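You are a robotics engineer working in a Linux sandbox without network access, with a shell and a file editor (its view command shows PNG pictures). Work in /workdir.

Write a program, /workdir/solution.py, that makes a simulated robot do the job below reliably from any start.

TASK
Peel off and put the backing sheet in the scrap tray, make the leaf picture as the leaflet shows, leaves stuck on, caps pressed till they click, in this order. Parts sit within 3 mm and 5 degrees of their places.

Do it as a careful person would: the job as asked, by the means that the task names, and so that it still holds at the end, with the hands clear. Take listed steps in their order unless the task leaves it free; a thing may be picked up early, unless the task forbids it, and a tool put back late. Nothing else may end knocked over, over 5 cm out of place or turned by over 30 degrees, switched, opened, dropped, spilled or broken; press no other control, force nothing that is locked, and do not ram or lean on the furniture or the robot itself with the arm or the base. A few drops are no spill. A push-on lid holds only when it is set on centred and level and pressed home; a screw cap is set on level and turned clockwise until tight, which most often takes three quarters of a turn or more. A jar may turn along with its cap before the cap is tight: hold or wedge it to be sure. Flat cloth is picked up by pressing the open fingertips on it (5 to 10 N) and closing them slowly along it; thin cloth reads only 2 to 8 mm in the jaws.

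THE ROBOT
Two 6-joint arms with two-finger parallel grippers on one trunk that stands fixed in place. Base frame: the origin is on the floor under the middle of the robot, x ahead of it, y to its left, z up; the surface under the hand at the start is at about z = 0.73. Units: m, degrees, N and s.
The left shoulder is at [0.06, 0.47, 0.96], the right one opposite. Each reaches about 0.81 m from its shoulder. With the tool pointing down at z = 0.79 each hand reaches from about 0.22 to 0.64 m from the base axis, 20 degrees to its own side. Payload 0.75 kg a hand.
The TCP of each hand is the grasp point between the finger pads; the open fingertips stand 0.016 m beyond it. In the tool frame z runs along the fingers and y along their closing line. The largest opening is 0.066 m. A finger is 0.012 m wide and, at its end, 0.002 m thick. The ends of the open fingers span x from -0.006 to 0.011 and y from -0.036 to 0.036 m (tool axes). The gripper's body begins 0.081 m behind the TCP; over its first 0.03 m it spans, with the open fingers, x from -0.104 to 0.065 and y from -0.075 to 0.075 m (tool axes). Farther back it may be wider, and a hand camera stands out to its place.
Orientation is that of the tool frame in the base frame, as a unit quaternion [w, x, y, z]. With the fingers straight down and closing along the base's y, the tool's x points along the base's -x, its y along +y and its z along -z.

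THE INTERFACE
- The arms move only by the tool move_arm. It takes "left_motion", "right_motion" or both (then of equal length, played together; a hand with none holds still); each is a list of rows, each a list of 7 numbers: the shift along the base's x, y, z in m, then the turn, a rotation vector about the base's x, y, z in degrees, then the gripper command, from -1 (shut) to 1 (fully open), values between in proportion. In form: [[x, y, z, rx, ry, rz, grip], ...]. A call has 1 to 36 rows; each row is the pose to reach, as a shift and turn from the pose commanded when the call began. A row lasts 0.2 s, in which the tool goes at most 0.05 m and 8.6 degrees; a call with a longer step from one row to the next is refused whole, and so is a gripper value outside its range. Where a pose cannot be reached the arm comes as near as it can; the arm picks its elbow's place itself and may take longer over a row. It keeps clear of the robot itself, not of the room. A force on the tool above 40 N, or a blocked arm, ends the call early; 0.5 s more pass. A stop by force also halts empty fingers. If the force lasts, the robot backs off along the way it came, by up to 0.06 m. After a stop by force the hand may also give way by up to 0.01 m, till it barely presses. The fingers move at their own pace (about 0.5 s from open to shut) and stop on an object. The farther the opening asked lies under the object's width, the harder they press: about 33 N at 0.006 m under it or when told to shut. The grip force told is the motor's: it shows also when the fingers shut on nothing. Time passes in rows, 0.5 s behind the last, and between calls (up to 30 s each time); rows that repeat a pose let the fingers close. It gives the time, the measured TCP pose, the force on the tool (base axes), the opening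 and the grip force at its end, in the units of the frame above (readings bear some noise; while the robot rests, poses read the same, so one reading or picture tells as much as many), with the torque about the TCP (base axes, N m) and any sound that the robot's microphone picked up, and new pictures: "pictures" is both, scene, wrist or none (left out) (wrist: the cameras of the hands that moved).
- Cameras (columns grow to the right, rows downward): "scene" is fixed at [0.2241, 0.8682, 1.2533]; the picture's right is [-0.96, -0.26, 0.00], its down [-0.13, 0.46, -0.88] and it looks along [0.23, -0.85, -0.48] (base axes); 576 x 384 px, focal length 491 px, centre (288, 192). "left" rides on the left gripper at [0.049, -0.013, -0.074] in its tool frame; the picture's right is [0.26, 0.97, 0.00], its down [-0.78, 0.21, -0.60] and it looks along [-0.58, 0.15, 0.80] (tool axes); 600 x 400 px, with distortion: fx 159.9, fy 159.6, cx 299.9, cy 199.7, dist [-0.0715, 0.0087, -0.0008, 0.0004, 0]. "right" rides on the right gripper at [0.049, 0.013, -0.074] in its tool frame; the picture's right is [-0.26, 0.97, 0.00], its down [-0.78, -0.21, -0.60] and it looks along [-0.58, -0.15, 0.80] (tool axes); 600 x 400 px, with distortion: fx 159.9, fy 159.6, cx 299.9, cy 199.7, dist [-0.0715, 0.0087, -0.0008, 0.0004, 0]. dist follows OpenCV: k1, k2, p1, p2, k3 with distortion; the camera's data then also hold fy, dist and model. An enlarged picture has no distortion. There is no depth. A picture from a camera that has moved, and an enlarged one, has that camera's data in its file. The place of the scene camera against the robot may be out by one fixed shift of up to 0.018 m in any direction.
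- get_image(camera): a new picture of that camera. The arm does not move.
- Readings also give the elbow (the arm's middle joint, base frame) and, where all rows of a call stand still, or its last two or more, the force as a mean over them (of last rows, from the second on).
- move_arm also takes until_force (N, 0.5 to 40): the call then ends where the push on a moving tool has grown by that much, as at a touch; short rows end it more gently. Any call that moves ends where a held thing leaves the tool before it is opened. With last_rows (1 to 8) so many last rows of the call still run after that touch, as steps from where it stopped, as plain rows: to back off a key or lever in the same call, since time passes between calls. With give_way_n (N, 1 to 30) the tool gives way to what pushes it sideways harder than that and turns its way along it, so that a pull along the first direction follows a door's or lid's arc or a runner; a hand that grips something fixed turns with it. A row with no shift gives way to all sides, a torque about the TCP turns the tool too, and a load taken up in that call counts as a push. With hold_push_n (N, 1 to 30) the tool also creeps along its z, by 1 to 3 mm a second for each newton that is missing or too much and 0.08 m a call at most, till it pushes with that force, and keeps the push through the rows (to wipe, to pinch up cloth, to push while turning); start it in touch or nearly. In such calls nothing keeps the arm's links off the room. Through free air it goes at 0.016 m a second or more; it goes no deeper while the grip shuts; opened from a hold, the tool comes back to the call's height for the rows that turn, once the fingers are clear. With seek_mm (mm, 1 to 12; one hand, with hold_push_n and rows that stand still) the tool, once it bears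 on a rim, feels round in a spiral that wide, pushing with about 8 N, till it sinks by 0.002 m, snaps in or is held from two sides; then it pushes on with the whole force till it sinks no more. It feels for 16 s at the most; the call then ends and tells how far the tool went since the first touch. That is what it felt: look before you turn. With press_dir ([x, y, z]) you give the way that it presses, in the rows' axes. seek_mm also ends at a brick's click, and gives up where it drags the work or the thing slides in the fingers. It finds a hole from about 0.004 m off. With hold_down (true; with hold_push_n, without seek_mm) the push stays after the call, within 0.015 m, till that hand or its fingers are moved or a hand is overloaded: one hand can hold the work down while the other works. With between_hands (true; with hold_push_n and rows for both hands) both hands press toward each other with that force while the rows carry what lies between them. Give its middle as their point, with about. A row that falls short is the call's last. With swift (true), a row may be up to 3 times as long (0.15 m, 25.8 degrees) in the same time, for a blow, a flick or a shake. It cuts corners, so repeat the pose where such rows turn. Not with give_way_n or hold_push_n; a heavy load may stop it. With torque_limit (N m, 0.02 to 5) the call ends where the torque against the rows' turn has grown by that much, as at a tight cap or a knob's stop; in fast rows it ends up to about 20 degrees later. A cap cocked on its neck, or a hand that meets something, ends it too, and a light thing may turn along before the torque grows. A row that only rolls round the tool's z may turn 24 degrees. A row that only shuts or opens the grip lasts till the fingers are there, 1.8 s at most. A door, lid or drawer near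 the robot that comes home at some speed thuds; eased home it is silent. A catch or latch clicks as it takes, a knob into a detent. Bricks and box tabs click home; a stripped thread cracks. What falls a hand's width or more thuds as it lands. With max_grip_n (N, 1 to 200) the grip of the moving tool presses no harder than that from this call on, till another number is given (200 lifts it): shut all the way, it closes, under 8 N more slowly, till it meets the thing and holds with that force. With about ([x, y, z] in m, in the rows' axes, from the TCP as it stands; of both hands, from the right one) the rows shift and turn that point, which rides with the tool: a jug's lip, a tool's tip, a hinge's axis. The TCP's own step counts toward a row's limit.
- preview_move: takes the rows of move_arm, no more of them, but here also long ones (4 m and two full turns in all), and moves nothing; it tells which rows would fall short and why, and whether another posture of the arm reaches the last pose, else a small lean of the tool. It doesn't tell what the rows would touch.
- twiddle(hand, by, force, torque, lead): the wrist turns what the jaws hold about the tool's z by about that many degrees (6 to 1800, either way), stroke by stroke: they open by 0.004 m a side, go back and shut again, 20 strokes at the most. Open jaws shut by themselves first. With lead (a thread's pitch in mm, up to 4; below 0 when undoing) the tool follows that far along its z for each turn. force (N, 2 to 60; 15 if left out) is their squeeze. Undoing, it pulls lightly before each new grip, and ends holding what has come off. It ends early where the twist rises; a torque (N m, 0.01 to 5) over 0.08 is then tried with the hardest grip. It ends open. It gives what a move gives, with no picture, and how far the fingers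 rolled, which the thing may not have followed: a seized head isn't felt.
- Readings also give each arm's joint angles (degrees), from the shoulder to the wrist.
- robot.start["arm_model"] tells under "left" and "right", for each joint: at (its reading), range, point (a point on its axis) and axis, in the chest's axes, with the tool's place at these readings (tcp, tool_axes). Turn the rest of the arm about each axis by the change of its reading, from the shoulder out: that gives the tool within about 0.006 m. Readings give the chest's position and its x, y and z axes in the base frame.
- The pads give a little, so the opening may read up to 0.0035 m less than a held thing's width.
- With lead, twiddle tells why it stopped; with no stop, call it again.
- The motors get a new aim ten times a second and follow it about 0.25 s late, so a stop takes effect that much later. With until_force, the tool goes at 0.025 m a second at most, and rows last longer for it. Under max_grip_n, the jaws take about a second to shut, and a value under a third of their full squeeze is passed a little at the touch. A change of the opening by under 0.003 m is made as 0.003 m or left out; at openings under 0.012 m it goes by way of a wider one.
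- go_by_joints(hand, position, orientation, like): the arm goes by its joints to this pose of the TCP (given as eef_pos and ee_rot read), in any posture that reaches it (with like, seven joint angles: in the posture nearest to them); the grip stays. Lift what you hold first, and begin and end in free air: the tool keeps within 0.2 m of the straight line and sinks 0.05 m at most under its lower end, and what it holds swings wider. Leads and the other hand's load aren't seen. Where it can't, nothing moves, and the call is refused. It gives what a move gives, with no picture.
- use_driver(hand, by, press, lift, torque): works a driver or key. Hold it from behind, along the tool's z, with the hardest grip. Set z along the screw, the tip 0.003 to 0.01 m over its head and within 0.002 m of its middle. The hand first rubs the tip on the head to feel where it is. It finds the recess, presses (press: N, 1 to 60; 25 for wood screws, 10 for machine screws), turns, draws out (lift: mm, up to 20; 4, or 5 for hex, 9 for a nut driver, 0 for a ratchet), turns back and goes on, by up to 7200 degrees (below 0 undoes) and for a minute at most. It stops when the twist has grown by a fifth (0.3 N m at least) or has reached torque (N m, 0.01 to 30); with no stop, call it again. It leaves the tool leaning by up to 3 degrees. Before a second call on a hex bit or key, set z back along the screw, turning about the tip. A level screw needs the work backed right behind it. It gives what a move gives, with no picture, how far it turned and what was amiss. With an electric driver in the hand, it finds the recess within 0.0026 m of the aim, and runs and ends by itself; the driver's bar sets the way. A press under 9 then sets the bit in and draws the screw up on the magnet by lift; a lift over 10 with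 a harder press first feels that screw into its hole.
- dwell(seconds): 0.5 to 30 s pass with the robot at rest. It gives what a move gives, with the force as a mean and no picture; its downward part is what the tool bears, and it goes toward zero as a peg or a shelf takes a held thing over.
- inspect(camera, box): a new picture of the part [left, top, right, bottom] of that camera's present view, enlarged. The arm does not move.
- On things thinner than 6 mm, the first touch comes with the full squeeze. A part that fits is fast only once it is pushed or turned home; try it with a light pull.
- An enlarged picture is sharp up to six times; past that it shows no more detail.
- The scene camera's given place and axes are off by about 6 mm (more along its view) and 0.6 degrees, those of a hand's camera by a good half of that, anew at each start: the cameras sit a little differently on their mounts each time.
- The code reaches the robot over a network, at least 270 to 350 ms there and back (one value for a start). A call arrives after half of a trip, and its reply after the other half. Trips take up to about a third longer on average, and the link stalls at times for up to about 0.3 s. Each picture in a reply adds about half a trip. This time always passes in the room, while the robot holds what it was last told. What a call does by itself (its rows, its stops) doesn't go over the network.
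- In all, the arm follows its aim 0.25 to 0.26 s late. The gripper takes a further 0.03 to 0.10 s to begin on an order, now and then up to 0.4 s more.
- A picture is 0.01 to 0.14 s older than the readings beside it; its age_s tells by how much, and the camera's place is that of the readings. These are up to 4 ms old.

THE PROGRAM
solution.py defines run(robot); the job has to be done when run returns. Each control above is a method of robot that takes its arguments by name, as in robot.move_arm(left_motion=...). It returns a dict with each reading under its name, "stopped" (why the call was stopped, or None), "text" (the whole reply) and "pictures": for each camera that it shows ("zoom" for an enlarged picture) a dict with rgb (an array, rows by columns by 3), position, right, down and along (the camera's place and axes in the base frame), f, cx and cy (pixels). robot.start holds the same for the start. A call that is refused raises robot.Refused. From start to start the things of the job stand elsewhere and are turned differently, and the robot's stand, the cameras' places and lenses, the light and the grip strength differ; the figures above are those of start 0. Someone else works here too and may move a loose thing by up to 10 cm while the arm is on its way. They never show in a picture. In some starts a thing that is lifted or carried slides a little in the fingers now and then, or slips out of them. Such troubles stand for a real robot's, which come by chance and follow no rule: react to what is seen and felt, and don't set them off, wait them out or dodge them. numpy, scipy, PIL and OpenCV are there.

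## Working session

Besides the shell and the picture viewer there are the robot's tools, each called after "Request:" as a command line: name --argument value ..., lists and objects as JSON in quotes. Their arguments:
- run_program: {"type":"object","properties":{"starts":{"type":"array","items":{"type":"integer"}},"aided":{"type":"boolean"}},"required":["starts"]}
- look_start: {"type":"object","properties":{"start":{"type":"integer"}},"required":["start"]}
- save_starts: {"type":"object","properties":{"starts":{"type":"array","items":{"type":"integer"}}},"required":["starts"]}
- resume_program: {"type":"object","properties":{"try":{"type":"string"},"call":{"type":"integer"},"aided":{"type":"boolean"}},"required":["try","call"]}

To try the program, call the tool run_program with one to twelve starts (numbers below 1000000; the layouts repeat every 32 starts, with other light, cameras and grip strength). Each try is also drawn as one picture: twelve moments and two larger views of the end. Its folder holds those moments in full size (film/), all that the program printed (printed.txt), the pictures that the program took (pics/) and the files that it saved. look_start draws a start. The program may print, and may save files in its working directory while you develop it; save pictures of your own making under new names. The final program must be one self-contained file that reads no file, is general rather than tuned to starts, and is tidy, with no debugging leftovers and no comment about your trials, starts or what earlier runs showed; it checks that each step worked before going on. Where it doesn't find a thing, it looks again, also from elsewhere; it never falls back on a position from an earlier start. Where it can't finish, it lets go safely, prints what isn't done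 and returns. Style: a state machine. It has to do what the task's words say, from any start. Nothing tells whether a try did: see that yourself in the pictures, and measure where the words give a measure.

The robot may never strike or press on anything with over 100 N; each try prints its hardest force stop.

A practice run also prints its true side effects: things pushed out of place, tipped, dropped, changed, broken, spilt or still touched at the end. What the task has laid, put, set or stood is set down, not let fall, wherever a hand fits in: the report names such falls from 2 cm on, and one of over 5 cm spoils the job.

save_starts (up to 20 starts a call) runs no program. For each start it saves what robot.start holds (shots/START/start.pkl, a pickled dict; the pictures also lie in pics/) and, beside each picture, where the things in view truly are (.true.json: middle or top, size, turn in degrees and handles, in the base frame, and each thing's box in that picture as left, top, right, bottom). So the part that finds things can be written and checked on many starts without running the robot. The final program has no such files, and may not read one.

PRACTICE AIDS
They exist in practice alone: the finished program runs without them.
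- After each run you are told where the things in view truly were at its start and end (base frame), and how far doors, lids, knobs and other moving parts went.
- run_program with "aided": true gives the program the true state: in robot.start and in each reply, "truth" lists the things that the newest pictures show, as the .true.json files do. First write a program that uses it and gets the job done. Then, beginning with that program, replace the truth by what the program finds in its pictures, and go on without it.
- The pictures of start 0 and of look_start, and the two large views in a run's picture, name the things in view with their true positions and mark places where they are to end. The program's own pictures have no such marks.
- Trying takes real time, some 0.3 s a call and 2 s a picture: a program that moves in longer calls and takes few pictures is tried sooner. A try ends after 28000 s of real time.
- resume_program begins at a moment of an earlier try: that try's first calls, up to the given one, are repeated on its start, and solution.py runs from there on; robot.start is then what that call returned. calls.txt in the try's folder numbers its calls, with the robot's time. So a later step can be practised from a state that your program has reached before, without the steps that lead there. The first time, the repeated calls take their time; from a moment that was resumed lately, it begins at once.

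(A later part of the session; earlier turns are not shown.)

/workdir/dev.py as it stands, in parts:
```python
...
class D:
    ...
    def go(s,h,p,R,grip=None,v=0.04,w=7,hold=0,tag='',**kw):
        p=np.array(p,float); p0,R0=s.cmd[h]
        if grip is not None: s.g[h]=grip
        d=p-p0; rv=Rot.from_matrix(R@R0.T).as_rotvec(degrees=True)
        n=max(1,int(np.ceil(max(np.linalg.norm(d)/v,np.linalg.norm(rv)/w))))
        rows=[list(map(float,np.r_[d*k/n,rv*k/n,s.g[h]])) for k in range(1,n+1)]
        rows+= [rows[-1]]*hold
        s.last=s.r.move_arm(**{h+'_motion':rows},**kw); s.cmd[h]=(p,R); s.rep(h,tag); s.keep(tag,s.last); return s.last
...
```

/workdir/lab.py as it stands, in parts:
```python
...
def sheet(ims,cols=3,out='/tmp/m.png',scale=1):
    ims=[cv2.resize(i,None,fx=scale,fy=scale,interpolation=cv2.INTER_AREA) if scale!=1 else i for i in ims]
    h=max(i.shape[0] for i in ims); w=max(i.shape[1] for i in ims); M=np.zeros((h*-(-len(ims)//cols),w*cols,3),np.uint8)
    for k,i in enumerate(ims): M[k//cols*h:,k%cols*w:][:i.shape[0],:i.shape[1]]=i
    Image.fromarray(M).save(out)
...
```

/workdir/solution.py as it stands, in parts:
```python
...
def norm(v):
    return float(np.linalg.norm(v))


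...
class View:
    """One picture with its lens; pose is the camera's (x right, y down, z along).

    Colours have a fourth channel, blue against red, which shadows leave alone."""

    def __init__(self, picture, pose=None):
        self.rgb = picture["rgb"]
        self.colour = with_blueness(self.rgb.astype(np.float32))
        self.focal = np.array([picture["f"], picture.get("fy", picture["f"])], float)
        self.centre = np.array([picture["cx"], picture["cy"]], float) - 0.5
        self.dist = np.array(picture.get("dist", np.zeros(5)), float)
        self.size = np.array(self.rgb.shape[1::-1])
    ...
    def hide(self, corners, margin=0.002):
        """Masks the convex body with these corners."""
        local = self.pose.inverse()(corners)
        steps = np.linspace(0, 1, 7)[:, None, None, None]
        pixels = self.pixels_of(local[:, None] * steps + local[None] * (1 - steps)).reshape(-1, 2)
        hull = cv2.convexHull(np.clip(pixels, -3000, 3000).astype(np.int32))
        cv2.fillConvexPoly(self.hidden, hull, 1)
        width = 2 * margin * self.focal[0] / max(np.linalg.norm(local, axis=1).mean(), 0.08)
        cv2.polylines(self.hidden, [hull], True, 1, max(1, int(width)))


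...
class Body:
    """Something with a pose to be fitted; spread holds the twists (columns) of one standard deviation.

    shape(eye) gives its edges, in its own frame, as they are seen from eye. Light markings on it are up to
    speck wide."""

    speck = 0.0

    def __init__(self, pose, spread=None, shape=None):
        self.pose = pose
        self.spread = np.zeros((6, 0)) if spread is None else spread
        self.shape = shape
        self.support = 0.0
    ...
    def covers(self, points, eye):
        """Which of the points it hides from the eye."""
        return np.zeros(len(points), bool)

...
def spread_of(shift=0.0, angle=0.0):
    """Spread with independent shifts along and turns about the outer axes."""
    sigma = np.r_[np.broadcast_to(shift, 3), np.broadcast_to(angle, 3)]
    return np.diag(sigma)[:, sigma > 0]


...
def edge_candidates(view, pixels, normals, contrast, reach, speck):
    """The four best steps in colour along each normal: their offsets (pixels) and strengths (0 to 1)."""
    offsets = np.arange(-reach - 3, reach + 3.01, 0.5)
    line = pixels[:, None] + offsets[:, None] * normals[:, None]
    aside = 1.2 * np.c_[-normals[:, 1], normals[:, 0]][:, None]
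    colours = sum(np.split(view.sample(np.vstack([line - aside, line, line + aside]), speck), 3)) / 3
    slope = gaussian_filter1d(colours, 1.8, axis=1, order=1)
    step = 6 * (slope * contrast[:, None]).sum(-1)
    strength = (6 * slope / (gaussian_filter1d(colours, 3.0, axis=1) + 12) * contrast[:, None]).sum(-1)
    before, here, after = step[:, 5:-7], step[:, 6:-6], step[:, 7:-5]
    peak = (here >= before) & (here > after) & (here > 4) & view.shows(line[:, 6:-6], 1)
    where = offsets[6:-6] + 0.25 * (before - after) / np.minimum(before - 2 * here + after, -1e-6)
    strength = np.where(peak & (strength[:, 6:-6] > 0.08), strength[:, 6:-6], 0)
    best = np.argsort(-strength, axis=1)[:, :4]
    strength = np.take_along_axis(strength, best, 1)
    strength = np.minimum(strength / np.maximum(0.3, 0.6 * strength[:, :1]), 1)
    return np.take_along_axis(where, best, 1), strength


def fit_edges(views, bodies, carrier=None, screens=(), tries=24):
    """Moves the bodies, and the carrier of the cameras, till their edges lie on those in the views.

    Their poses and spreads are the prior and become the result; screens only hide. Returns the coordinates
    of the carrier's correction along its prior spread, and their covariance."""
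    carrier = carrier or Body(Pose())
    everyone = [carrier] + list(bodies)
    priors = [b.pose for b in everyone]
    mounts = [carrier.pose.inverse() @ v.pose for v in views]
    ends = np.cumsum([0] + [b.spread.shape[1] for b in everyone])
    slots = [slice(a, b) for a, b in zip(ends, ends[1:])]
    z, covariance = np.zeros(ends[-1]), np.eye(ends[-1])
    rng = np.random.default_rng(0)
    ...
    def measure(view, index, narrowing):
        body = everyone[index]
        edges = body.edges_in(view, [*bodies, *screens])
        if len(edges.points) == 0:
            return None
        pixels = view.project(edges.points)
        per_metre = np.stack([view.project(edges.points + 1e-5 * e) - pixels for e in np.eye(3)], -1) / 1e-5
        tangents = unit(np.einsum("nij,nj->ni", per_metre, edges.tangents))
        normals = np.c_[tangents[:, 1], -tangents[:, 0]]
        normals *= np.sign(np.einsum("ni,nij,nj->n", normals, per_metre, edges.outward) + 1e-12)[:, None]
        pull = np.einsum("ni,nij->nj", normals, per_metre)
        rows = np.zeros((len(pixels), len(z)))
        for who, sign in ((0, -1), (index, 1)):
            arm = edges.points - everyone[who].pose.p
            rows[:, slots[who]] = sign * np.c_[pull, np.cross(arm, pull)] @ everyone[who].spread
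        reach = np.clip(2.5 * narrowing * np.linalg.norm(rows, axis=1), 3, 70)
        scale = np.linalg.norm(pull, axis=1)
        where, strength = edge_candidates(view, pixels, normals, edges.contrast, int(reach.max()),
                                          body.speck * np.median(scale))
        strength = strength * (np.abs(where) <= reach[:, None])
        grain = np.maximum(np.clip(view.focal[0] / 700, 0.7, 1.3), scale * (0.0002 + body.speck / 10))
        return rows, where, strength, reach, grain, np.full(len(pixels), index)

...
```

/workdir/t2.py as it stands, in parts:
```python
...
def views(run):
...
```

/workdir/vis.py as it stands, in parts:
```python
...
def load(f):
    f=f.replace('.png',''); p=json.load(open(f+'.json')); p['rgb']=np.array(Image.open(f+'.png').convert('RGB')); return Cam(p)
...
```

```bash
cd /workdir; cat t13.py; cat tab.py caps.py; python3 caps.py; ls runs; ls start0/pics; cat shots/0/pics/*scene.true.json | head -150
```

```text
from lab import *
ims=[]
for s in (4,12,28,23):
    run=f'runs/029_start{s}'; V=loadviews(run); raw=pickle.load(open(run+'/views.pkl','rb'))
    for v,(tag,d,_) in zip(V,raw):
        if 'cap' not in d: continue
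        t=d['cap']; c=np.array(t['centre']); res=[]
        t0=time.time()
        for name,R in [('up',np.eye(3)),('down',turn([np.pi,0,0]))]+[('s%d'%a,turn(UP*a*DEG)@turn([0,np.pi/2,0])) for a in range(0,360,45)]+[('l%d'%a,turn(UP*a*DEG)@turn([0,.6,0])) for a in range(0,360,90)]:
            b=Cap(); b.pose=Pose(c,R); b.spread=spread_of((.003,.003,.003),(.02,.02,0)) if name in('up','down') else spread_of(.003,(.03,.03,.3)) if name[0]=='s' else spread_of(.003,(.2,.2,0))
            fit_edges([v],[b],tries=8); res.append((b.match,b.support,name,b))
        res.sort(key=lambda r:-r[0]); b=res[0][3]
        print(s,tag,t['tilt'],t['yaw'],' '.join('%s %.2f/%.0f'%(r[2],r[0],r[1]) for r in res[:5]),(b.pose.p-c)*1e3,b.pose.R[:,2],'%.1fs'%(time.time()-t0))
        im=show(v,[b]); u=v.project(c).astype(int); im=cv2.getRectSubPix(im,(220,220),tuple(map(float,u))); ims.append(im)
sheet(ims,8)
import json,pickle,numpy as np,glob
for s in range(32):
    th={}
    for c in ['scene','left','right']:
        try: T=json.load(open(f'shots/{s}/pics/000_{c}.true.json'))['things']
        except: continue
        for t in T:
            if 'centre' in t: th[(t['name'],tuple(t['centre']))]=t
    d=pickle.load(open(f'shots/{s}/start.pkl','rb'))
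    print('==',s,'L',d['left_eef_pos'],'R',d['right_eef_pos'],'cam',d['pictures']['scene']['position'], d['pictures']['scene']['f'])
    by={}
    for (n,c),t in th.items(): by.setdefault(n,[]).append((c,t['yaw']))
    for n in sorted(by): print('   ',n,' '.join(f"{list(c)}/{y:.0f}" for c,y in sorted(by[n],key=lambda a:a[0][1])))
import json,pickle,numpy as np
for s in range(32):
    th={}
    for c in ['scene','left','right']:
        try: T=json.load(open(f'shots/{s}/pics/000_{c}.true.json'))['things']
        except: continue
        for t in T:
            if 'centre' in t: th[(t['name'],tuple(t['centre']))]=t
    b=[t for (n,c),t in th.items() if n=='picture work board'][0]
    d=pickle.load(open(f'shots/{s}/start.pkl','rb'))
    caps=[t for (n,c),t in th.items() if 'cap' in n]
    print(s,'P(%.2f,%.3f)'%(b['centre'][0]+.06,b['centre'][1]),' '.join('(%d,%d,%d|%d)'%(*np.round(np.array(t['centre'])*1000),t['tilt']) for t in sorted(caps,key=lambda t:t['centre'][1])), 'L',np.round(d['left_eef_pos'],2),'R',np.round(d['right_eef_pos'],2))
print(caps[0])
0 P(0.56,0.072) (334,-277,745|0) (390,-188,745|0) (423,286,745|0) (312,375,736|0) L [0.37 0.19 1.01] R [ 0.34 -0.08  1.01]
1 P(0.51,0.022) (386,-296,745|0) (282,-37,745|0) (282,346,745|0) (296,395,736|0) L [0.32 0.15 1.03] R [ 0.28 -0.08  1.06]
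2 P(0.56,0.072) (473,-299,736|0) (377,-257,745|0) (363,292,745|0) (373,410,745|0) L [0.35 0.23 0.98] R [ 0.28 -0.07  1.05]
3 P(0.56,0.122) (360,-163,745|0) (391,-88,745|0) (316,242,736|0) (369,362,745|0) L [0.42 0.28 1.04] R [ 0.34 -0.08  0.98]
4 P(0.51,0.072) (290,-169,745|0) (263,-34,737|88) (261,36,736|0) (368,451,736|180) L [0.32 0.16 1.06] R [ 0.33 -0.11  1.05]
5 P(0.51,0.022) (286,-334,745|0) (289,-213,745|0) (279,134,745|0) (315,363,745|0) L [0.38 0.18 0.98] R [ 0.27 -0.1   1.06]
6 P(0.51,0.022) (287,-221,745|0) (262,-44,736|0) (261,114,737|88) (334,213,745|0) L [0.33 0.11 0.99] R [ 0.27 -0.1   1.06]
7 P(0.51,0.022) (304,-311,745|0) (305,-232,745|0) (334,357,745|0) (315,395,736|0) L [0.33 0.13 1.05] R [ 0.33 -0.13  1.04]
8 P(0.56,-0.028) (406,-378,745|0) (330,6,745|0) (381,303,745|0) (437,324,745|0) L [0.32 0.16 1.07] R [ 0.32 -0.16  1.05]
9 P(0.56,-0.028) (385,-369,745|0) (342,-308,745|0) (311,138,736|0) (358,221,745|0) L [0.28 0.08 1.06] R [ 0.36 -0.21  1.03]
10 P(0.61,0.072) (391,-247,745|0) (450,-157,745|0) (360,102,736|0) (452,389,745|0) L [0.39 0.16 0.98] R [ 0.32 -0.14  1.01]
11 P(0.46,0.122) (267,-125,745|0) (226,123,745|0) (284,322,745|0) (299,362,745|0) L [0.38 0.28 1.04] R [ 0.29 -0.02  1.02]
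12 P(0.46,0.072) (216,-240,739|34) (270,-200,745|0) (210,247,736|0) (294,398,745|0) L [0.31 0.18 1.06] R [ 0.28 -0.05  1.07]
13 P(0.56,-0.028) (431,-362,745|0) (335,-308,745|0) (315,179,736|0) (388,278,745|0) L [0.28 0.07 1.07] R [ 0.33 -0.13  1.04]
14 P(0.51,0.072) (325,-231,745|0) (303,-193,745|0) (263,-3,736|0) (291,430,745|0) L [0.38 0.17 0.99] R [ 0.37 -0.19  0.99]
15 P(0.61,0.122) (456,-182,745|0) (377,-23,745|0) (366,145,736|0) (363,181,736|0) L [0.35 0.23 0.99] R [ 0.34 -0.08  1.  ]
16 P(0.51,0.022) (313,-281,745|0) (278,-125,745|0) (287,227,745|0) (357,346,745|0) L [0.41 0.24 1.01] R [ 0.28 -0.08  1.05]
17 P(0.51,-0.028) (301,-329,745|0) (304,-240,745|0) (282,72,745|0) (295,258,745|0) L [0.28 0.08 1.05] R [ 0.39 -0.25  0.98]
18 P(0.51,0.022) (376,-246,745|0) (294,-203,745|0) (388,318,745|0) (349,361,745|0) L [0.32 0.15 1.06] R [ 0.33 -0.13  1.05]
19 P(0.51,0.022) (353,-352,736|0) (261,-24,736|0) (277,40,745|0) (281,103,745|0) L [0.26 0.12 1.07] R [ 0.33 -0.13  1.  ]
20 P(0.46,-0.028) (294,-370,745|0) (252,-226,745|0) (208,-70,736|0) (309,299,745|0) L [0.28 0.07 1.05] R [ 0.4  -0.31  1.01]
21 P(0.56,0.022) (436,-246,745|0) (343,-211,745|0) (332,202,745|0) (406,348,745|0) L [0.37 0.18 0.98] R [ 0.31 -0.17  1.05]
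22 P(0.51,0.122) (365,-219,745|0) (384,-134,745|0) (262,379,736|0) (296,396,745|0) L [0.42 0.28 1.04] R [ 0.29 -0.02  0.95]
23 P(0.51,0.022) (334,-348,736|0) (363,-286,745|0) (260,-18,737|88) (306,393,736|0) L [0.45 0.26 0.97] R [ 0.32 -0.14  1.06]
24 P(0.51,-0.078) (296,-403,745|0) (381,-278,745|0) (262,19,736|0) (330,163,745|0) L [0.34 0.08 1.  ] R [ 0.35 -0.22  1.  ]
25 P(0.56,-0.078) (354,-422,745|0) (428,-408,745|0) (360,154,745|0) (414,183,745|0) L [0.35 0.05 1.  ] R [ 0.36 -0.21  1.04]
26 P(0.51,0.072) (385,-223,745|0) (279,-208,745|0) (300,286,745|0) (318,443,736|0) L [0.35 0.23 1.05] R [ 0.34 -0.08  0.97]
27 P(0.51,0.022) (334,-332,745|0) (261,100,736|0) (382,256,745|0) (320,336,745|0) L [0.39 0.14 0.97] R [ 0.32 -0.14  1.  ]
28 P(0.46,-0.028) (248,-301,745|0) (206,-113,736|180) (275,188,745|0) (229,309,745|0) L [0.33 0.13 1.03] R [ 0.32 -0.14  1.05]
29 P(0.46,-0.028) (317,-305,745|0) (217,-178,736|0) (216,108,739|34) (258,312,745|0) L [0.34 0.11 0.99] R [ 0.42 -0.25  1.01]
30 P(0.51,-0.028) (330,-361,745|0) (382,-311,745|0) (261,174,736|0) (291,224,745|0) L [0.34 0.09 1.01] R [ 0.37 -0.19  1.02]
31 P(0.51,0.022) (302,-300,745|0) (359,-294,745|0) (296,262,745|0) (349,361,745|0) L [0.33 0.13 0.99] R [ 0.27 -0.1   1.07]
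{'name': 'corner cap', 'centre': [0.349, 0.361, 0.745], 'size': [0.015, 0.015, 0.012], 'yaw': 97.0, 'tilt': 0, 'foot_top_z': [0.739, 0.751], 'box': [504, 87, 517, 97]}
002_start1
004_start0
005_start1
006_start1
006_start6
006_start7
007_start1
008_start1
009_start1
010_start1
011_start0
011_start1
012_start0
013_start0
013_start1
013_start2
014_start0
015_start0
016_start0
017_start0
018_start1
019_start1
020_start1
021_start1
022_start1
023_start1
024_start1
025_start1
026_start5
027_start5
028_start11
028_start4
028_start5
029_start12
029_start23
029_start28
029_start4
030_start11
031_start11
032_start11
033_start11
034_start0
035_start10
035_start12
035_start15
035_start20
035_start23
035_start25
035_start4
000_left.json
000_left.png
000_right.json
000_right.png
000_scene.json
000_scene.png
{"time_s": 0.0, "things": [{"name": "backing sheet", "centre": [0.56, 0.072, 0.761], "size": [0.154, 0.154, 0.03], "yaw": -90.0, "tilt": 0, "foot_top_z": [0.746, 0.776], "box": [180, 188, 272, 236]}, {"name": "scrap tray", "top": [0.56, -0.173, 0.743], "size": [0.194, 0.194], "yaw": -90.0}, {"name": "inked leaf", "centre": [0.39, 0.117, 0.75], "size": [0.05, 0.056, 0.006], "yaw": -102.0, "tilt": 0, "foot_top_z": [0.747, 0.753], "box": [291, 224, 322, 238]}, {"name": "inked leaf", "centre": [0.39, 0.207, 0.75], "size": [0.056, 0.053, 0.006], "yaw": -75.0, "tilt": 0, "foot_top_z": [0.747, 0.753], "box": [280, 249, 311, 270]}, {"name": "inked leaf", "centre": [0.39, -0.063, 0.75], "size": [0.056, 0.053, 0.006], "yaw": -82.0, "tilt": 0, "foot_top_z": [0.747, 0.753], "box": [314, 181, 339, 194]}, {"name": "inked leaf", "centre": [0.39, 0.027, 0.75], "size": [0.05, 0.056, 0.006], "yaw": -110.0, "tilt": 0, "foot_top_z": [0.747, 0.753], "box": [304, 200, 331, 215]}, {"name": "window frame",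 "centre": [0.56, 0.322, 0.743], "size": [0.184, 0.184, 0.008], "yaw": -88.0, "tilt": 0, "foot_top_z": [0.739, 0.747], "box": [93, 248, 247, 341]}, {"name": "corner cap", "centre": [0.423, 0.286, 0.745], "size": [0.015, 0.015, 0.012], "yaw": -113.0, "tilt": 0, "foot_top_z": [0.739, 0.751], "box": [258, 283, 268, 294]}, {"name": "corner cap", "centre": [0.312, 0.375, 0.736], "size": [0.015, 0.015, 0.012], "yaw": 9.0, "tilt": 0, "foot_top_z": [0.73, 0.742], "box": [313, 340, 324, 353]}, {"name": "corner cap", "centre": [0.39, -0.188, 0.745], "size": [0.015, 0.015, 0.012], "yaw": -23.0, "tilt": 0, "foot_top_z": [0.739, 0.751], "box": [333, 163, 340, 170]}, {"name": "corner cap", "centre": [0.334, -0.277, 0.745], "size": [0.015, 0.015, 0.012], "yaw": 160.0, "tilt": 0, "foot_top_z": [0.739, 0.751], "box": [362, 151, 368, 157]}, {"name": "picture work board", "centre": [0.5, 0.072, 0.738], "size": [0.72, 0.35, 0.017], "yaw": -90.0, "tilt": 0, "foot_top_z": [0.73, 0.747], "box": [72, 149, 369, 378]}, {"name": "foil panel", "centre": [0.56, 0.072, 0.751], "size": [0.184, 0.184, 0.021], "yaw": -90.0, "tilt": 0, "foot_top_z": [0.74, 0.761], "box": [170, 181, 287, 244]}, {"name": "scrap tray", "centre": [0.56, -0.173, 0.749], "size": [0.2, 0.2, 0.02], "yaw": -90.0, "tilt": 0, "foot_top_z": [0.739, 0.759], "box": [215, 138, 315, 185]}]}
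```

View /workdir/start0/pics/000_scene.png

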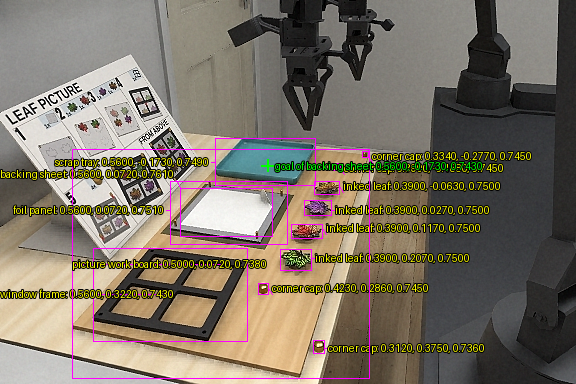

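```bash
cd /workdir; cat > /tmp/sv.py <<'E'
import sys; sys.path.insert(0,'/workdir')
from lab import *
ims=[]
for r in ('035_start12','035_start15','035_start4'):
    d=pickle.load(open(f'/workdir/runs/{r}/survey.pkl','rb'))
    for o in d['out']:
        ims.append(cv2.imdecode(o['pics'][0]['rgb'],1))
sheet(ims,4,scale=0.8)
E
python /tmp/sv.py
```

```text
(no output)
```

View /tmp/m.png

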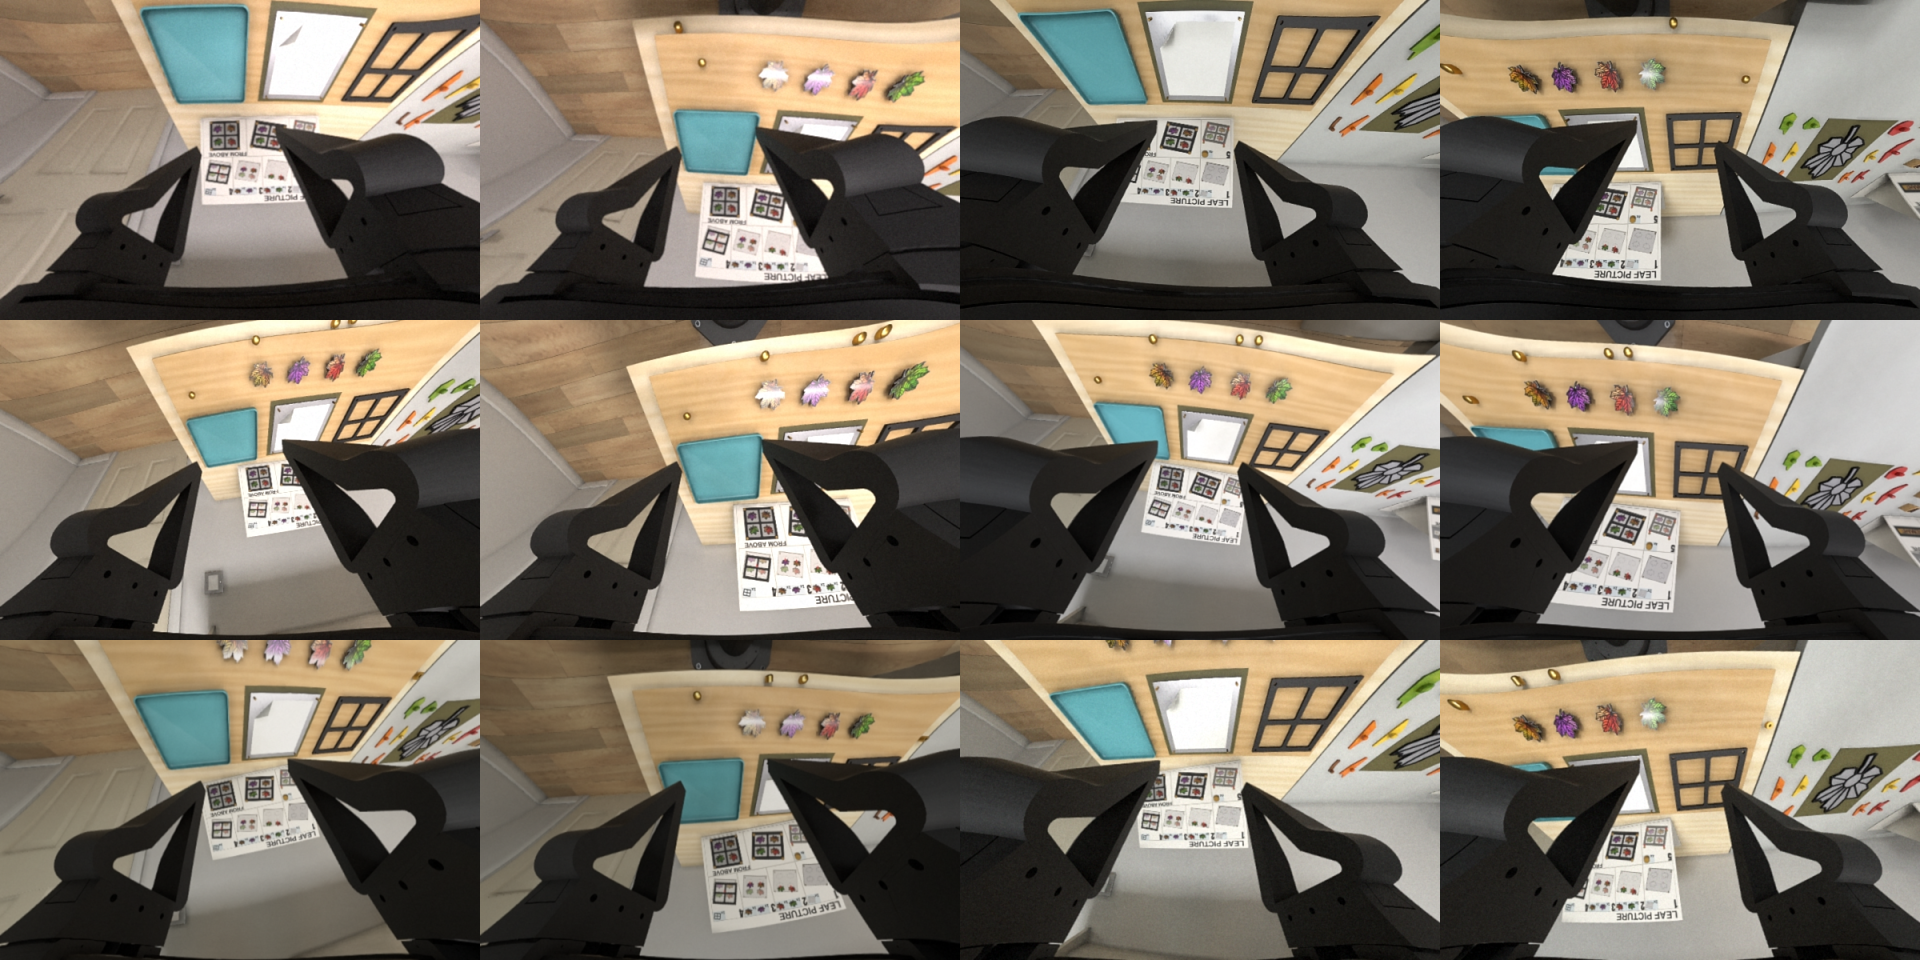

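```bash
cd /workdir; mkdir -p old; cp -r src old/src4; cp dbg.py exp.py lab.py old/; mv t[0-9]*.py dev*.py fing.py mont.py sim.py trk.py vis.py masks.pkl old/ 2>/dev/null
cat > src/a_geom.py <<'E'
"""Makes the leaf picture: backing sheet to the tray, four leaves, the frame and four corner caps.

The hand cameras do all the seeing. Models of the parts are fitted to the edges in their pictures, together
with the errors of the arm that carries the camera, in a frame that is tied to the mat on the work board."""

from collections import Counter, namedtuple
from enum import Enum, auto
from itertools import permutations

import cv2
import numpy as np
from scipy.ndimage import gaussian_filter, gaussian_filter1d, maximum_filter, uniform_filter
from scipy.spatial.transform import Rotation

MM = 0.001
DEG = np.pi / 180
AHEAD, LEFT, UP = np.eye(3)


class Setback(Exception):
    """A step didn't work."""


# ---------------------------------------------------------------- geometry

def turn(vector):
    """Rotation matrices of rotation vectors (radians)."""
    return Rotation.from_rotvec(np.reshape(vector, (-1, 3))).as_matrix().reshape(*np.shape(vector), 3)


def turn_of(matrix):
    return Rotation.from_matrix(matrix).as_rotvec()


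def times(amounts, vector):
    return np.asarray(amounts, float)[..., None] * vector


def turned(matrix, vector):
    return np.einsum("...ij,...j->...i", matrix, vector)


def length(v):
    return np.linalg.norm(v, axis=-1)


def unit(v):
    return times(1 / np.maximum(length(v), 1e-12), v)


def wrap(angle, period=2 * np.pi):
    return (angle + period / 2) % period - period / 2


def bearing(v):
    return np.arctan2(v[..., 1], v[..., 0])


def along(angle):
    return times(np.cos(angle), AHEAD) + times(np.sin(angle), LEFT)


def lattice(xs, ys, z=0.0):
    return np.stack(np.broadcast_arrays(np.reshape(xs, (-1, 1)), ys, z), -1)


def lowest(costs):
    """The index of the least value in an array."""
    return np.unravel_index(np.argmin(costs), np.shape(costs))


class Pose:
    """A place and an orientation, or an array of them; a @ b composes, pose(points) transforms."""

    def __init__(self, p=(0, 0, 0), R=np.eye(3)):
        self.shape = np.broadcast_shapes(np.shape(p)[:-1], np.shape(R)[:-2])
        self.p = np.broadcast_to(np.asarray(p, float), (*self.shape, 3)).copy()
        self.R = np.broadcast_to(R, (*self.shape, 3, 3)).copy()

    @staticmethod
    def flat(point, yaw=0.0):
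        return Pose(point, turn(times(yaw, UP)))

    def __getitem__(self, index):
        index = index if isinstance(index, tuple) else (index,)
        return Pose(self.p[(*index, slice(None))], self.R[(*index, slice(None), slice(None))])

    def __matmul__(self, other):
        return Pose(self(other.p), self.R @ other.R)

    def __call__(self, points):
        return turned(self.R, points) + self.p

    def __sub__(self, other):
        """The shift and turn, in outer axes, that bring other here."""
        return np.r_[self.p - other.p, turn_of(self.R @ other.R.T)]

    def listed(self):
        return Pose(self.p.reshape(-1, 3), self.R.reshape(-1, 3, 3))

    def inverse(self):
        return Pose(-self.R.T @ self.p, self.R.T)

    def moved(self, twist):
        return Pose(self.p + twist[:3], turn(twist[3:]) @ self.R)

    def shifted(self, shift):
        return Pose(self.p + shift, self.R)

    def raised(self, height):
        return self.shifted(times(height, UP))

    def levelled(self, z):
        return Pose.flat(np.r_[self.p[:2], z], self.yaw)

    @property
    def yaw(self):
        return bearing(self.R[..., 0])

    @property
    def lean(self):
        """Angle between the z axis and the vertical."""
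        return np.arccos(np.clip(self.R[..., 2, 2], -1, 1))


# ---------------------------------------------------------------- the arm

SHOULDER = {"left": np.array([0.06, 0.47, 0.96]), "right": np.array([0.06, -0.47, 0.96])}
UPPER_ARM = np.array([0.06, 0.0, 0.3])
FOREARM = 0.3
HAND_LENGTH = 0.1998
POINTING_DOWN = np.diag([-1.0, 1.0, -1.0])


def tool_axes(heading, tilt=0.0):
    """Fingers down, closing line level, then leaning by tilt toward heading."""
    return turn(times(heading, UP)) @ turn(times(tilt, -LEFT)) @ POINTING_DOWN


def heading_of(tool):
    return bearing(np.cross(tool.R[..., 1], UP))


def tilt_of(tool):
    return np.arctan2((tool.R[..., 2] * along(heading_of(tool))).sum(-1), -tool.R[..., 2, 2])


def joints_of(side, tool):
    """Waist, shoulder, elbow and the three wrist angles that give a tool pose."""
    wrist = tool.p - HAND_LENGTH * tool.R[..., 2] - SHOULDER[side]
    upper = length(UPPER_ARM)
    span = np.clip(length(wrist), 0.05, upper + FOREARM - 1e-7)
    line = np.arctan2(length(wrist[..., :2]), wrist[..., 2])
    at_shoulder = np.arccos((upper ** 2 + span ** 2 - FOREARM ** 2) / (2 * upper * span))
    forearm = line + np.arccos((FOREARM ** 2 + span ** 2 - upper ** 2) / (2 * FOREARM * span))
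    shoulder = line - at_shoulder - np.arctan2(UPPER_ARM[0], UPPER_ARM[2])
    m = turn(times(forearm, -LEFT)) @ turn(times(bearing(wrist), -UP)) @ tool.R
    return np.stack([bearing(wrist), shoulder, forearm - shoulder, bearing(m[..., 2]),
                     np.arccos(np.clip(m[..., 2, 2], -1, 1)), np.arctan2(m[..., 2, 1], -m[..., 2, 0])], -1)


def chain_of(side, joints):
    """Tool pose at these joint angles, and the twist of the tool (rows) per radian of each joint (columns)."""
    links = (0 * UP, UPPER_ARM, FOREARM * UP, 0 * UP, 0 * UP, HAND_LENGTH * UP)
    point, axes, hinges = SHOULDER[side], np.eye(3), []
    for angle, axis, link in zip(np.moveaxis(joints, -1, 0), (UP, LEFT, LEFT, UP, LEFT, UP), links):
        axes = axes @ turn(times(angle, axis))
        hinges.append((point, axes @ axis))
        point = point + axes @ link
    return Pose(point, axes), np.stack([np.concatenate([np.cross(a, point - p), a], -1) for p, a in hinges], -1)
E
cat > src/b_vision.py <<'E'
# ---------------------------------------------------------------- pictures

class View:
    """One picture with its lens; pose is the camera's (x right, y down, z along).

    Colours have a fourth channel, blue against red, which shadows leave alone."""

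    def __init__(self, picture):
        rgb = picture["rgb"].astype(np.float32)
        self.colour = np.dstack([rgb, np.minimum(150 * (rgb[..., 2] + 6) / (rgb[..., 0] + 6), 255)])
        self.focal = np.array([picture["f"], picture.get("fy", picture["f"])], float)
        self.centre = np.array([picture["cx"], picture["cy"]], float) - 0.5
        self.dist = np.array(picture.get("dist", np.zeros(5)), float)
        self.size = np.array(rgb.shape[1::-1])
        u, _, v = np.linalg.svd(np.array([picture["right"], picture["down"], picture["along"]]).T)
        self.pose = self.told = Pose(picture["position"], u @ v)
        self.hidden = np.zeros(rgb.shape[:2], np.uint8)

    def project(self, points):
        local = (points - self.pose.p) @ self.pose.R
        z = np.maximum(local[..., 2], np.maximum(length(local[..., :2]) / 3.2, 1e-6))
        x, y = local[..., 0] / z, local[..., 1] / z
        k1, k2, p1, p2, k3 = self.dist
        r2 = x * x + y * y
        k = 1 + r2 * (k1 + r2 * (k2 + r2 * k3))
        return np.stack([x * k + 2 * p1 * x * y + p2 * (r2 + 2 * x * x),
                         y * k + 2 * p2 * x * y + p1 * (r2 + 2 * y * y)], -1) * self.focal + self.centre

    def shows(self, pixels, margin=3):
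        inside = np.all((pixels >= margin) & (pixels <= self.size - 1 - margin), axis=-1)
        at = np.clip(pixels, 0, self.size - 1).astype(int)
        return inside & (self.hidden[at[..., 1], at[..., 0]] == 0)

    def sample(self, pixels, speck=0):
        """Colours at a grid of pixels, with light specks up to this many pixels wide taken out."""
        brush = cv2.getStructuringElement(cv2.MORPH_ELLIPSE, (min(int(speck / 2), 15) * 2 + 1,) * 2)
        at = pixels.astype(np.float32)
        return cv2.remap(cv2.morphologyEx(self.colour, cv2.MORPH_OPEN, brush), at[..., 0], at[..., 1],
                         cv2.INTER_LINEAR, borderMode=cv2.BORDER_REPLICATE)

    def from_above(self, centre, half, cell):
        """A level square of points round the centre, their colours, and which of them are in sight."""
        run = np.arange(-half, half, cell)
        points = centre + lattice(run, run)
        pixels = self.project(points)
        return points, self.sample(pixels), self.shows(pixels)

    def hide(self, corners, margin=0.002):
        """Masks the convex body with these corners."""
        shares = np.linspace(0, 1, 7)[:, None, None, None]
        pixels = self.project(corners[:, None] * shares + corners * (1 - shares)).reshape(-1, 2)
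        hull = cv2.convexHull(np.clip(pixels, -3000, 3000).astype(np.int32))
        cv2.fillConvexPoly(self.hidden, hull, 1)
        width = 2 * margin * self.focal[0] / max(length(corners - self.pose.p).mean(), 0.08)
        cv2.polylines(self.hidden, [hull], True, 1, max(1, int(width)))


class Edges:
    """Points on a body's edges, with their direction and outward side."""

    def __init__(self, points, tangents, outward):
        self.points = np.reshape(points, (-1, 3))
        self.tangents, self.outward = (np.broadcast_to(a, self.points.shape) for a in (tangents, outward))

    @staticmethod
    def joined(pieces):
        return Edges(*map(np.vstack, zip(*((e.points, e.tangents, e.outward) for e in pieces))))

    def __len__(self):
        return len(self.points)

    def __getitem__(self, keep):
        return Edges(self.points[keep], self.tangents[keep], self.outward[keep])

    def placed(self, pose):
        return Edges(pose(self.points), self.tangents @ pose.R.T, self.outward @ pose.R.T)


class Body:
    """Something with a pose to be fitted; spread holds the twists (columns) of one standard deviation.

    It may ride on a base. Its colour, weighted by a row of contrast, grows outward across its edges.
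    Light markings on it are up to speck wide."""

    half, speck = 0.1, 0.0
    contrast = np.array([[0.4, 0.4, 0.2, 0.0]])

    def __init__(self, pose=None, spread=np.zeros((6, 0)), outline=None):
        self.base, self.local, self.spread, self.outline = None, pose, spread, outline
        self.support, self.in_sight = 0.0, 0

    @property
    def pose(self):
        return self.base.pose @ self.local if self.base else self.local

    @pose.setter
    def pose(self, pose):
        self.local = self.base.pose.inverse() @ pose if self.base else pose

    @property
    def match(self):
        """The share of the edges in sight that the last fit found."""
        return self.support / max(self.in_sight, 12)

    def put(self, pose, spread, base=None):
        self.base = base
        self.pose, self.spread = pose, spread

    def loosen(self, spread):
        axes, sizes, _ = np.linalg.svd(np.hstack([self.spread, spread]), full_matrices=False)
        self.spread = (axes * sizes)[:, sizes > 1e-7]

    def silhouette(self, eye):
        """Its edges as seen from the eye, both in its own frame."""
        return self.outline

    def covers(self, points, eye):
        """Which of the points it hides from the eye."""
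        return np.zeros(len(points), bool)

    def edges_in(self, view, others=()):
        """The edges that show in the view, no more than one to a few pixels."""
        edges = self.silhouette(self.pose.inverse()(view.pose.p)).placed(self.pose)
        pixels = view.project(edges.points)
        large = self.half * view.focal[0] > 8 * length(self.pose.p - view.pose.p)
        apart = np.isin(np.arange(len(edges)), np.unique(pixels // 3 @ [1, 10000], return_index=True)[1])
        edges = edges[view.shows(pixels) & apart & large]
        for other in others:
            if other is not self and len(edges):
                edges = edges[~other.covers(edges.points, view.pose.p)]
        return edges


def spread_of(shift=0.0, angle=0.0):
    """Spread with independent shifts along and turns about the outer axes."""
    sigma = np.r_[np.broadcast_to(shift, 3), np.broadcast_to(angle, 3)]
    return np.diag(sigma)[:, sigma > 0]


def lying(shift, yaw):
    return spread_of((shift, shift, 0), (0, 0, yaw))


def edge_candidates(view, pixels, normals, contrast, reach, speck):
    """The four best steps in colour along each normal: their offsets (pixels) and strengths (0 to 1)."""
    offsets = np.arange(-reach - 3, reach + 3.01, 0.5)
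    line = pixels[:, None] + offsets[:, None] * normals[:, None]
    aside = 1.2 * np.c_[-normals[:, 1], normals[:, 0]][:, None]
    colours = sum(np.split(view.sample(np.vstack([line - aside, line, line + aside]), speck), 3)) / 3
    slope = 6 * gaussian_filter1d(colours, 1.8, axis=1, order=1)
    step = (slope @ contrast.T).max(-1)
    strength = (slope / (gaussian_filter1d(colours, 3.0, axis=1) + 12) @ contrast.T).max(-1)[:, 6:-6]
    before, here, after = step[:, 5:-7], step[:, 6:-6], step[:, 7:-5]
    peak = (here >= before) & (here > after) & (here > 4) & view.shows(line[:, 6:-6], 1)
    where = offsets[6:-6] + 0.25 * (before - after) / np.minimum(before - 2 * here + after, -1e-6)
    strength = np.where(peak & (strength > 0.08), strength, 0)
    best = np.argsort(-strength, axis=1)[:, :4]
    strength = np.take_along_axis(strength, best, 1)
    return np.take_along_axis(where, best, 1), np.minimum(strength / np.maximum(0.3, 0.6 * strength[:, :1]), 1)


def fit_edges(views, bodies, carrier=None, screens=(), tries=16):
    """Moves the bodies, and the carrier of the cameras, till their edges lie on those in the views.

    Their poses and spreads are the prior and become the result; screens only hide. Returns the coordinates
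    of the carrier's correction along its prior spread, and their covariance."""
    carrier = carrier or Body(Pose())
    everyone = [carrier] + sorted(bodies, key=lambda body: body.base is not None)
    priors = [body.local for body in everyone]
    mounts = [carrier.pose.inverse() @ view.pose for view in views]
    ends = np.cumsum([0] + [body.spread.shape[1] for body in everyone])
    slots = {body: slice(a, b) for body, a, b in zip(everyone, ends, ends[1:])}
    z, covariance = np.zeros(ends[-1]), np.eye(ends[-1])
    rng = np.random.default_rng(0)

    def measure(view, body, edges, narrowing):
        pixels = view.project(edges.points)
        per_metre = np.stack([view.project(edges.points + 1e-5 * e) - pixels for e in np.eye(3)], -1) / 1e-5
        normals = unit(turned(per_metre, edges.tangents))[:, ::-1] * [1, -1]
        normals *= np.sign((normals * turned(per_metre, edges.outward)).sum(1) + 1e-12)[:, None]
        pull = np.einsum("ni,nij->nj", normals, per_metre)
        rows = np.zeros((len(edges), len(z)))
        for mover, sign in ((carrier, -1), (body, 1), (body.base, 1)):
            if mover in slots:
                rows[:, slots[mover]] = sign * np.c_[pull, np.cross(edges.points - mover.pose.p, pull)] @ mover.spread
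        reach = np.clip(2.5 * narrowing * length(rows), 3, 70)
        where, strength = edge_candidates(view, pixels, normals, body.contrast, int(reach.max()),
                                          body.speck * np.median(length(pull)))
        grain = np.maximum(np.clip(view.focal[0] / 700, 0.7, 1.3), length(pull) * (0.0002 + body.speck / 10))
        owner = np.full(len(edges), everyone.index(body))
        return rows, where, strength * (np.abs(where) <= reach[:, None]), reach, grain, owner

    def descend(step):
        for share in (1 / 3, 1 / 4, 1 / 6, 1 / 9, 1 / 14, 1 / 24, 0, 0):
            scale = np.maximum(reach * share, grain)
            fits = strength / (1 + ((where - (rows @ step)[:, None]) / scale[:, None]) ** 2) ** 2
            weighted = rows.T * (fits.max(1) / scale ** 2 / 2)
            information = weighted @ rows + np.eye(len(z))
            step = np.linalg.solve(information, weighted @ where[np.arange(len(rows)), fits.argmax(1)] - z)
        return fits.max(1).sum() - 0.5 * (z + step) @ (z + step), step, information, fits.max(1)

    for body in bodies:
        body.support, body.in_sight = 0.0, 0
    for narrowing in (1.0, 0.25, 0.0):
        seen = [(view, body, body.edges_in(view, [*bodies, *screens])) for view in views for body in bodies]
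        found = [measure(view, body, edges, narrowing) for view, body, edges in seen if len(edges)]
        if not found:
            break
        rows, where, strength, reach, grain, owner = map(np.concatenate, zip(*found))
        starts = [0 * z] + [0.9 * rng.normal(size=len(z)) for _ in range(tries * (narrowing == 1))]
        _, step, information, fits = max(map(descend, starts), key=lambda result: result[0])
        z, covariance = z + step, np.linalg.inv(information)
        for index, (body, prior) in enumerate(zip(everyone, priors)):
            body.local = prior
            body.pose = body.pose.moved(body.spread @ z[slots[body]])
            body.support, body.in_sight = fits[owner == index].sum(), (owner == index).sum()
        for view, mount in zip(views, mounts):
            view.pose = carrier.pose @ mount
    for body, slot in slots.items():
        body.spread = body.spread @ np.linalg.cholesky(covariance[slot, slot])
    return z[slots[carrier]], covariance[slots[carrier], slots[carrier]]


def peaks(scores, width, least, count):
    """Indices of the highest local maxima."""
    tops = np.argwhere((scores == maximum_filter(scores, width)) & (scores > least))
    return sorted(map(tuple, tops), key=lambda index: -scores[index])[:count]


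def search(view, bodies, centre, half, count=3):
    """The likeliest poses, near the centre and on its level, of flat bodies that lie on top of each other."""
    cell, border = bodies[0].half / 28, 42
    points, colours, seen = view.from_above(centre, half + border * cell, cell)
    colours = gaussian_filter(colours, (0.8, 0.8, 0))
    yaws = np.arange(0, bodies[0].symmetry, 5 * DEG)
    size = len(points) - 2 * border
    scores = np.zeros((len(yaws), size, size), np.float32)
    for body in bodies:
        slopes = np.stack(np.gradient(colours, axis=(0, 1))) / (colours + 12) @ body.contrast.T
        steepness = np.hypot(*slopes) + 1e-6
        weight = np.minimum(steepness / 0.1, 1) * seen[..., None]
        responses = [gaussian_filter(maximum_filter((weight * np.maximum(
            np.tensordot(along(way)[:2], slopes, 1) / steepness, 0) ** 6).max(-1), 2), 0.7)
            for way in np.arange(24) * 15 * DEG]
        outline = body.outline[::len(body.outline) // 120 + 1]
        for score, yaw in zip(scores, yaws):
            edges = outline.placed(Pose.flat(0 * UP, yaw))
            ways = np.round(bearing(edges.outward) / (15 * DEG)).astype(int) % 24
            for way, (i, j) in zip(ways, np.round(edges.points[:, :2] / cell).astype(int) + border):
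                score += responses[way][i:i + size, j:j + size] / len(edges) / len(bodies)
    return [Pose.flat(points[i + border, j + border], wrap(yaws[k], bodies[0].symmetry))
            for k, i, j in peaks(scores, (5, 15, 15), 0.2, count)]
E
cat > src/c_parts.py <<'E'
# ---------------------------------------------------------------- the parts

TABLE_Z = 0.730
BOARD_Z = 0.739
MAT_Z = 0.740
CORNERS = np.array([(-1, 1, 0), (-1, -1, 0), (1, 1, 0), (1, -1, 0)], float)
PIN_AT = 0.083
WINDOW_HALF = 0.035
WINDOW_AT = 0.041

NARROW_LEAF = MM * np.array([
    (-21.4, -17.8), (-22.4, -14.5), (-23.7, -9.6), (-22.2, -7), (-21, -1.8), (-21.7, 0), (-25.8, 1.6), (-17.8, 5.4),
    (-18, 6.8), (-20, 7.1), (-27.8, 5.6), (-28, 6.6), (-25.2, 8.2), (-19.7, 9.4), (-14.8, 9), (-15, 17.6),
    (-8.2, 19.2), (-0.4, 24), (4.8, 25), (5.6, 21.9), (6.4, 21.4), (12.6, 21.6), (19.2, 23), (18.2, 20),
    (23.8, 15.6), (28, 13.6), (23.5, 10.3), (22, 6.4), (14.8, 4.2), (14.1, 3.2), (19.7, -0.4), (22.2, -2.6),
    (22.3, -5.7), (24, -9.2), (23.8, -13.4), (12.2, -15), (4.9, -12), (4.3, -13.1), (3.4, -21.4), (1.9, -25),
    (-6.2, -22.4), (-8.8, -23.2), (-13.1, -14), (-17, -16.2), (-20, -18.2)])
BROAD_LEAF = MM * np.array([
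    (10.2, -27.7), (2.4, -27), (-0.6, -27.8), (-2.9, -23.1), (-7.4, -19), (-8.2, -20), (-9.7, -26), (-13.2, -13.8),
    (-20.9, -15.2), (-24.4, -14.8), (-26, -13), (-19.6, -12.8), (-15, -11.2), (-19.4, -10.4), (-25, -8.5),
    (-24.8, -7.3), (-22, -6), (-21.6, -4), (-26.4, 3.2), (-25.8, 6.7), (-26.1, 12.5), (-23.7, 11.4), (-18.8, 10.6),
    (-15.8, 20.5), (-13.6, 20.1), (-5.4, 27.9), (-3.5, 23.8), (-0.8, 20.7), (-1.2, 12.3), (3.1, 16), (7.6, 19.5),
    (10.5, 17.8), (16.6, 18.5), (17.6, 14.3), (16.9, 11.6), (17.3, 7.7), (11, 0.8), (11.2, -0.6), (14.7, -0.3),
    (19.6, -1.2), (23, -4.8), (25.8, -5.4), (26.4, -6.8), (21.2, -12.6), (18.9, -14), (18.9, -15.4), (20.7, -17.8),
    (10.4, -18.4), (8.1, -19.5), (8.2, -21.6)])

# The leaflet's picture, in its order: colour, hue, outline, window of the frame, turn.
DESIGN = (("red", 5 * DEG, NARROW_LEAF, (1, 1), 25 * DEG),
          ("green", 95 * DEG, BROAD_LEAF, (1, -1), -25 * DEG),
          ("orange", 32 * DEG, BROAD_LEAF[::-1] * [1, -1], (-1, 1), 40 * DEG),
          ("purple", 285 * DEG, NARROW_LEAF[::-1] * [1, -1], (-1, -1), -35 * DEG))


def polygon_edges(corners, step):
    """Edges along a clockwise polygon at z = 0."""
    corners = np.c_[corners, np.zeros(len(corners))]
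    runs = np.roll(corners, -1, 0) - corners
    counts = (length(runs) / step).astype(int)
    return Edges.joined(Edges(start + times((np.arange(count) + 0.5) / count, run), unit(run), np.cross(UP, unit(run)))
                        for start, run, count in zip(corners, runs, counts) if count)


def square_edges(half, corner, centre=0 * UP, sense=1):
    """The sides of a square, short of its corners; a hole has the sense -1."""
    run = np.linspace(corner - half, half - corner, int((half - corner) / 0.002) + 1)
    return Edges.joined(Edges(centre + half * side + times(run, np.cross(UP, side)), np.cross(UP, side), sense * side)
                        for side in (AHEAD, LEFT, -AHEAD, -LEFT))


def ring_edges(radius, z, count):
    outward = along(np.arange(count) * 2 * np.pi / count)
    return Edges(radius * outward + UP * z, np.cross(UP, outward), outward)


def turned_outline(profile, eye, step):
    """The outline of a convex turned body, whose profile holds radii and heights, as seen from the eye."""
    points = np.vstack([ring_edges(radius, z, 48).points for radius, z in profile])
    sight = unit(-eye)
    across = unit(np.cross(sight, [0.8, 0.6, 0.0]))
    flat = (points - eye) @ np.c_[across, np.cross(sight, across)] / ((points - eye) @ sight)[:, None]
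    hull = points[cv2.convexHull(flat.astype(np.float32), returnPoints=False)[:, 0]]
    runs = np.roll(hull, -1, 0) - hull
    spans = length(np.cross(runs, sight))
    marks, ends = np.arange(step / 2, spans.sum(), step), np.cumsum(spans)
    piece = np.searchsorted(ends, marks)
    points = hull[piece] + times(1 - (ends[piece] - marks) / spans[piece], runs[piece])
    return Edges(points, unit(runs[piece]), unit(np.cross(runs[piece], sight)))


def crossing(points, eye, z):
    """Where the lines of sight through the points cross the level z."""
    drop = points[:, 2:] - eye[2]
    return (eye + (points - eye) * (z - eye[2]) / np.where(np.abs(drop) < 1e-6, -1e-6, drop))[:, :2]


class Part(Body):
    """A flat thing. Its origin is the middle of its top; wall is how much of its sides shows."""

    name, thick, wall, symmetry = "", 0.0, 0.0, np.pi / 2

    def clearance(self, xy):
        """Distance of points, in its own frame, from its outline; below zero inside."""
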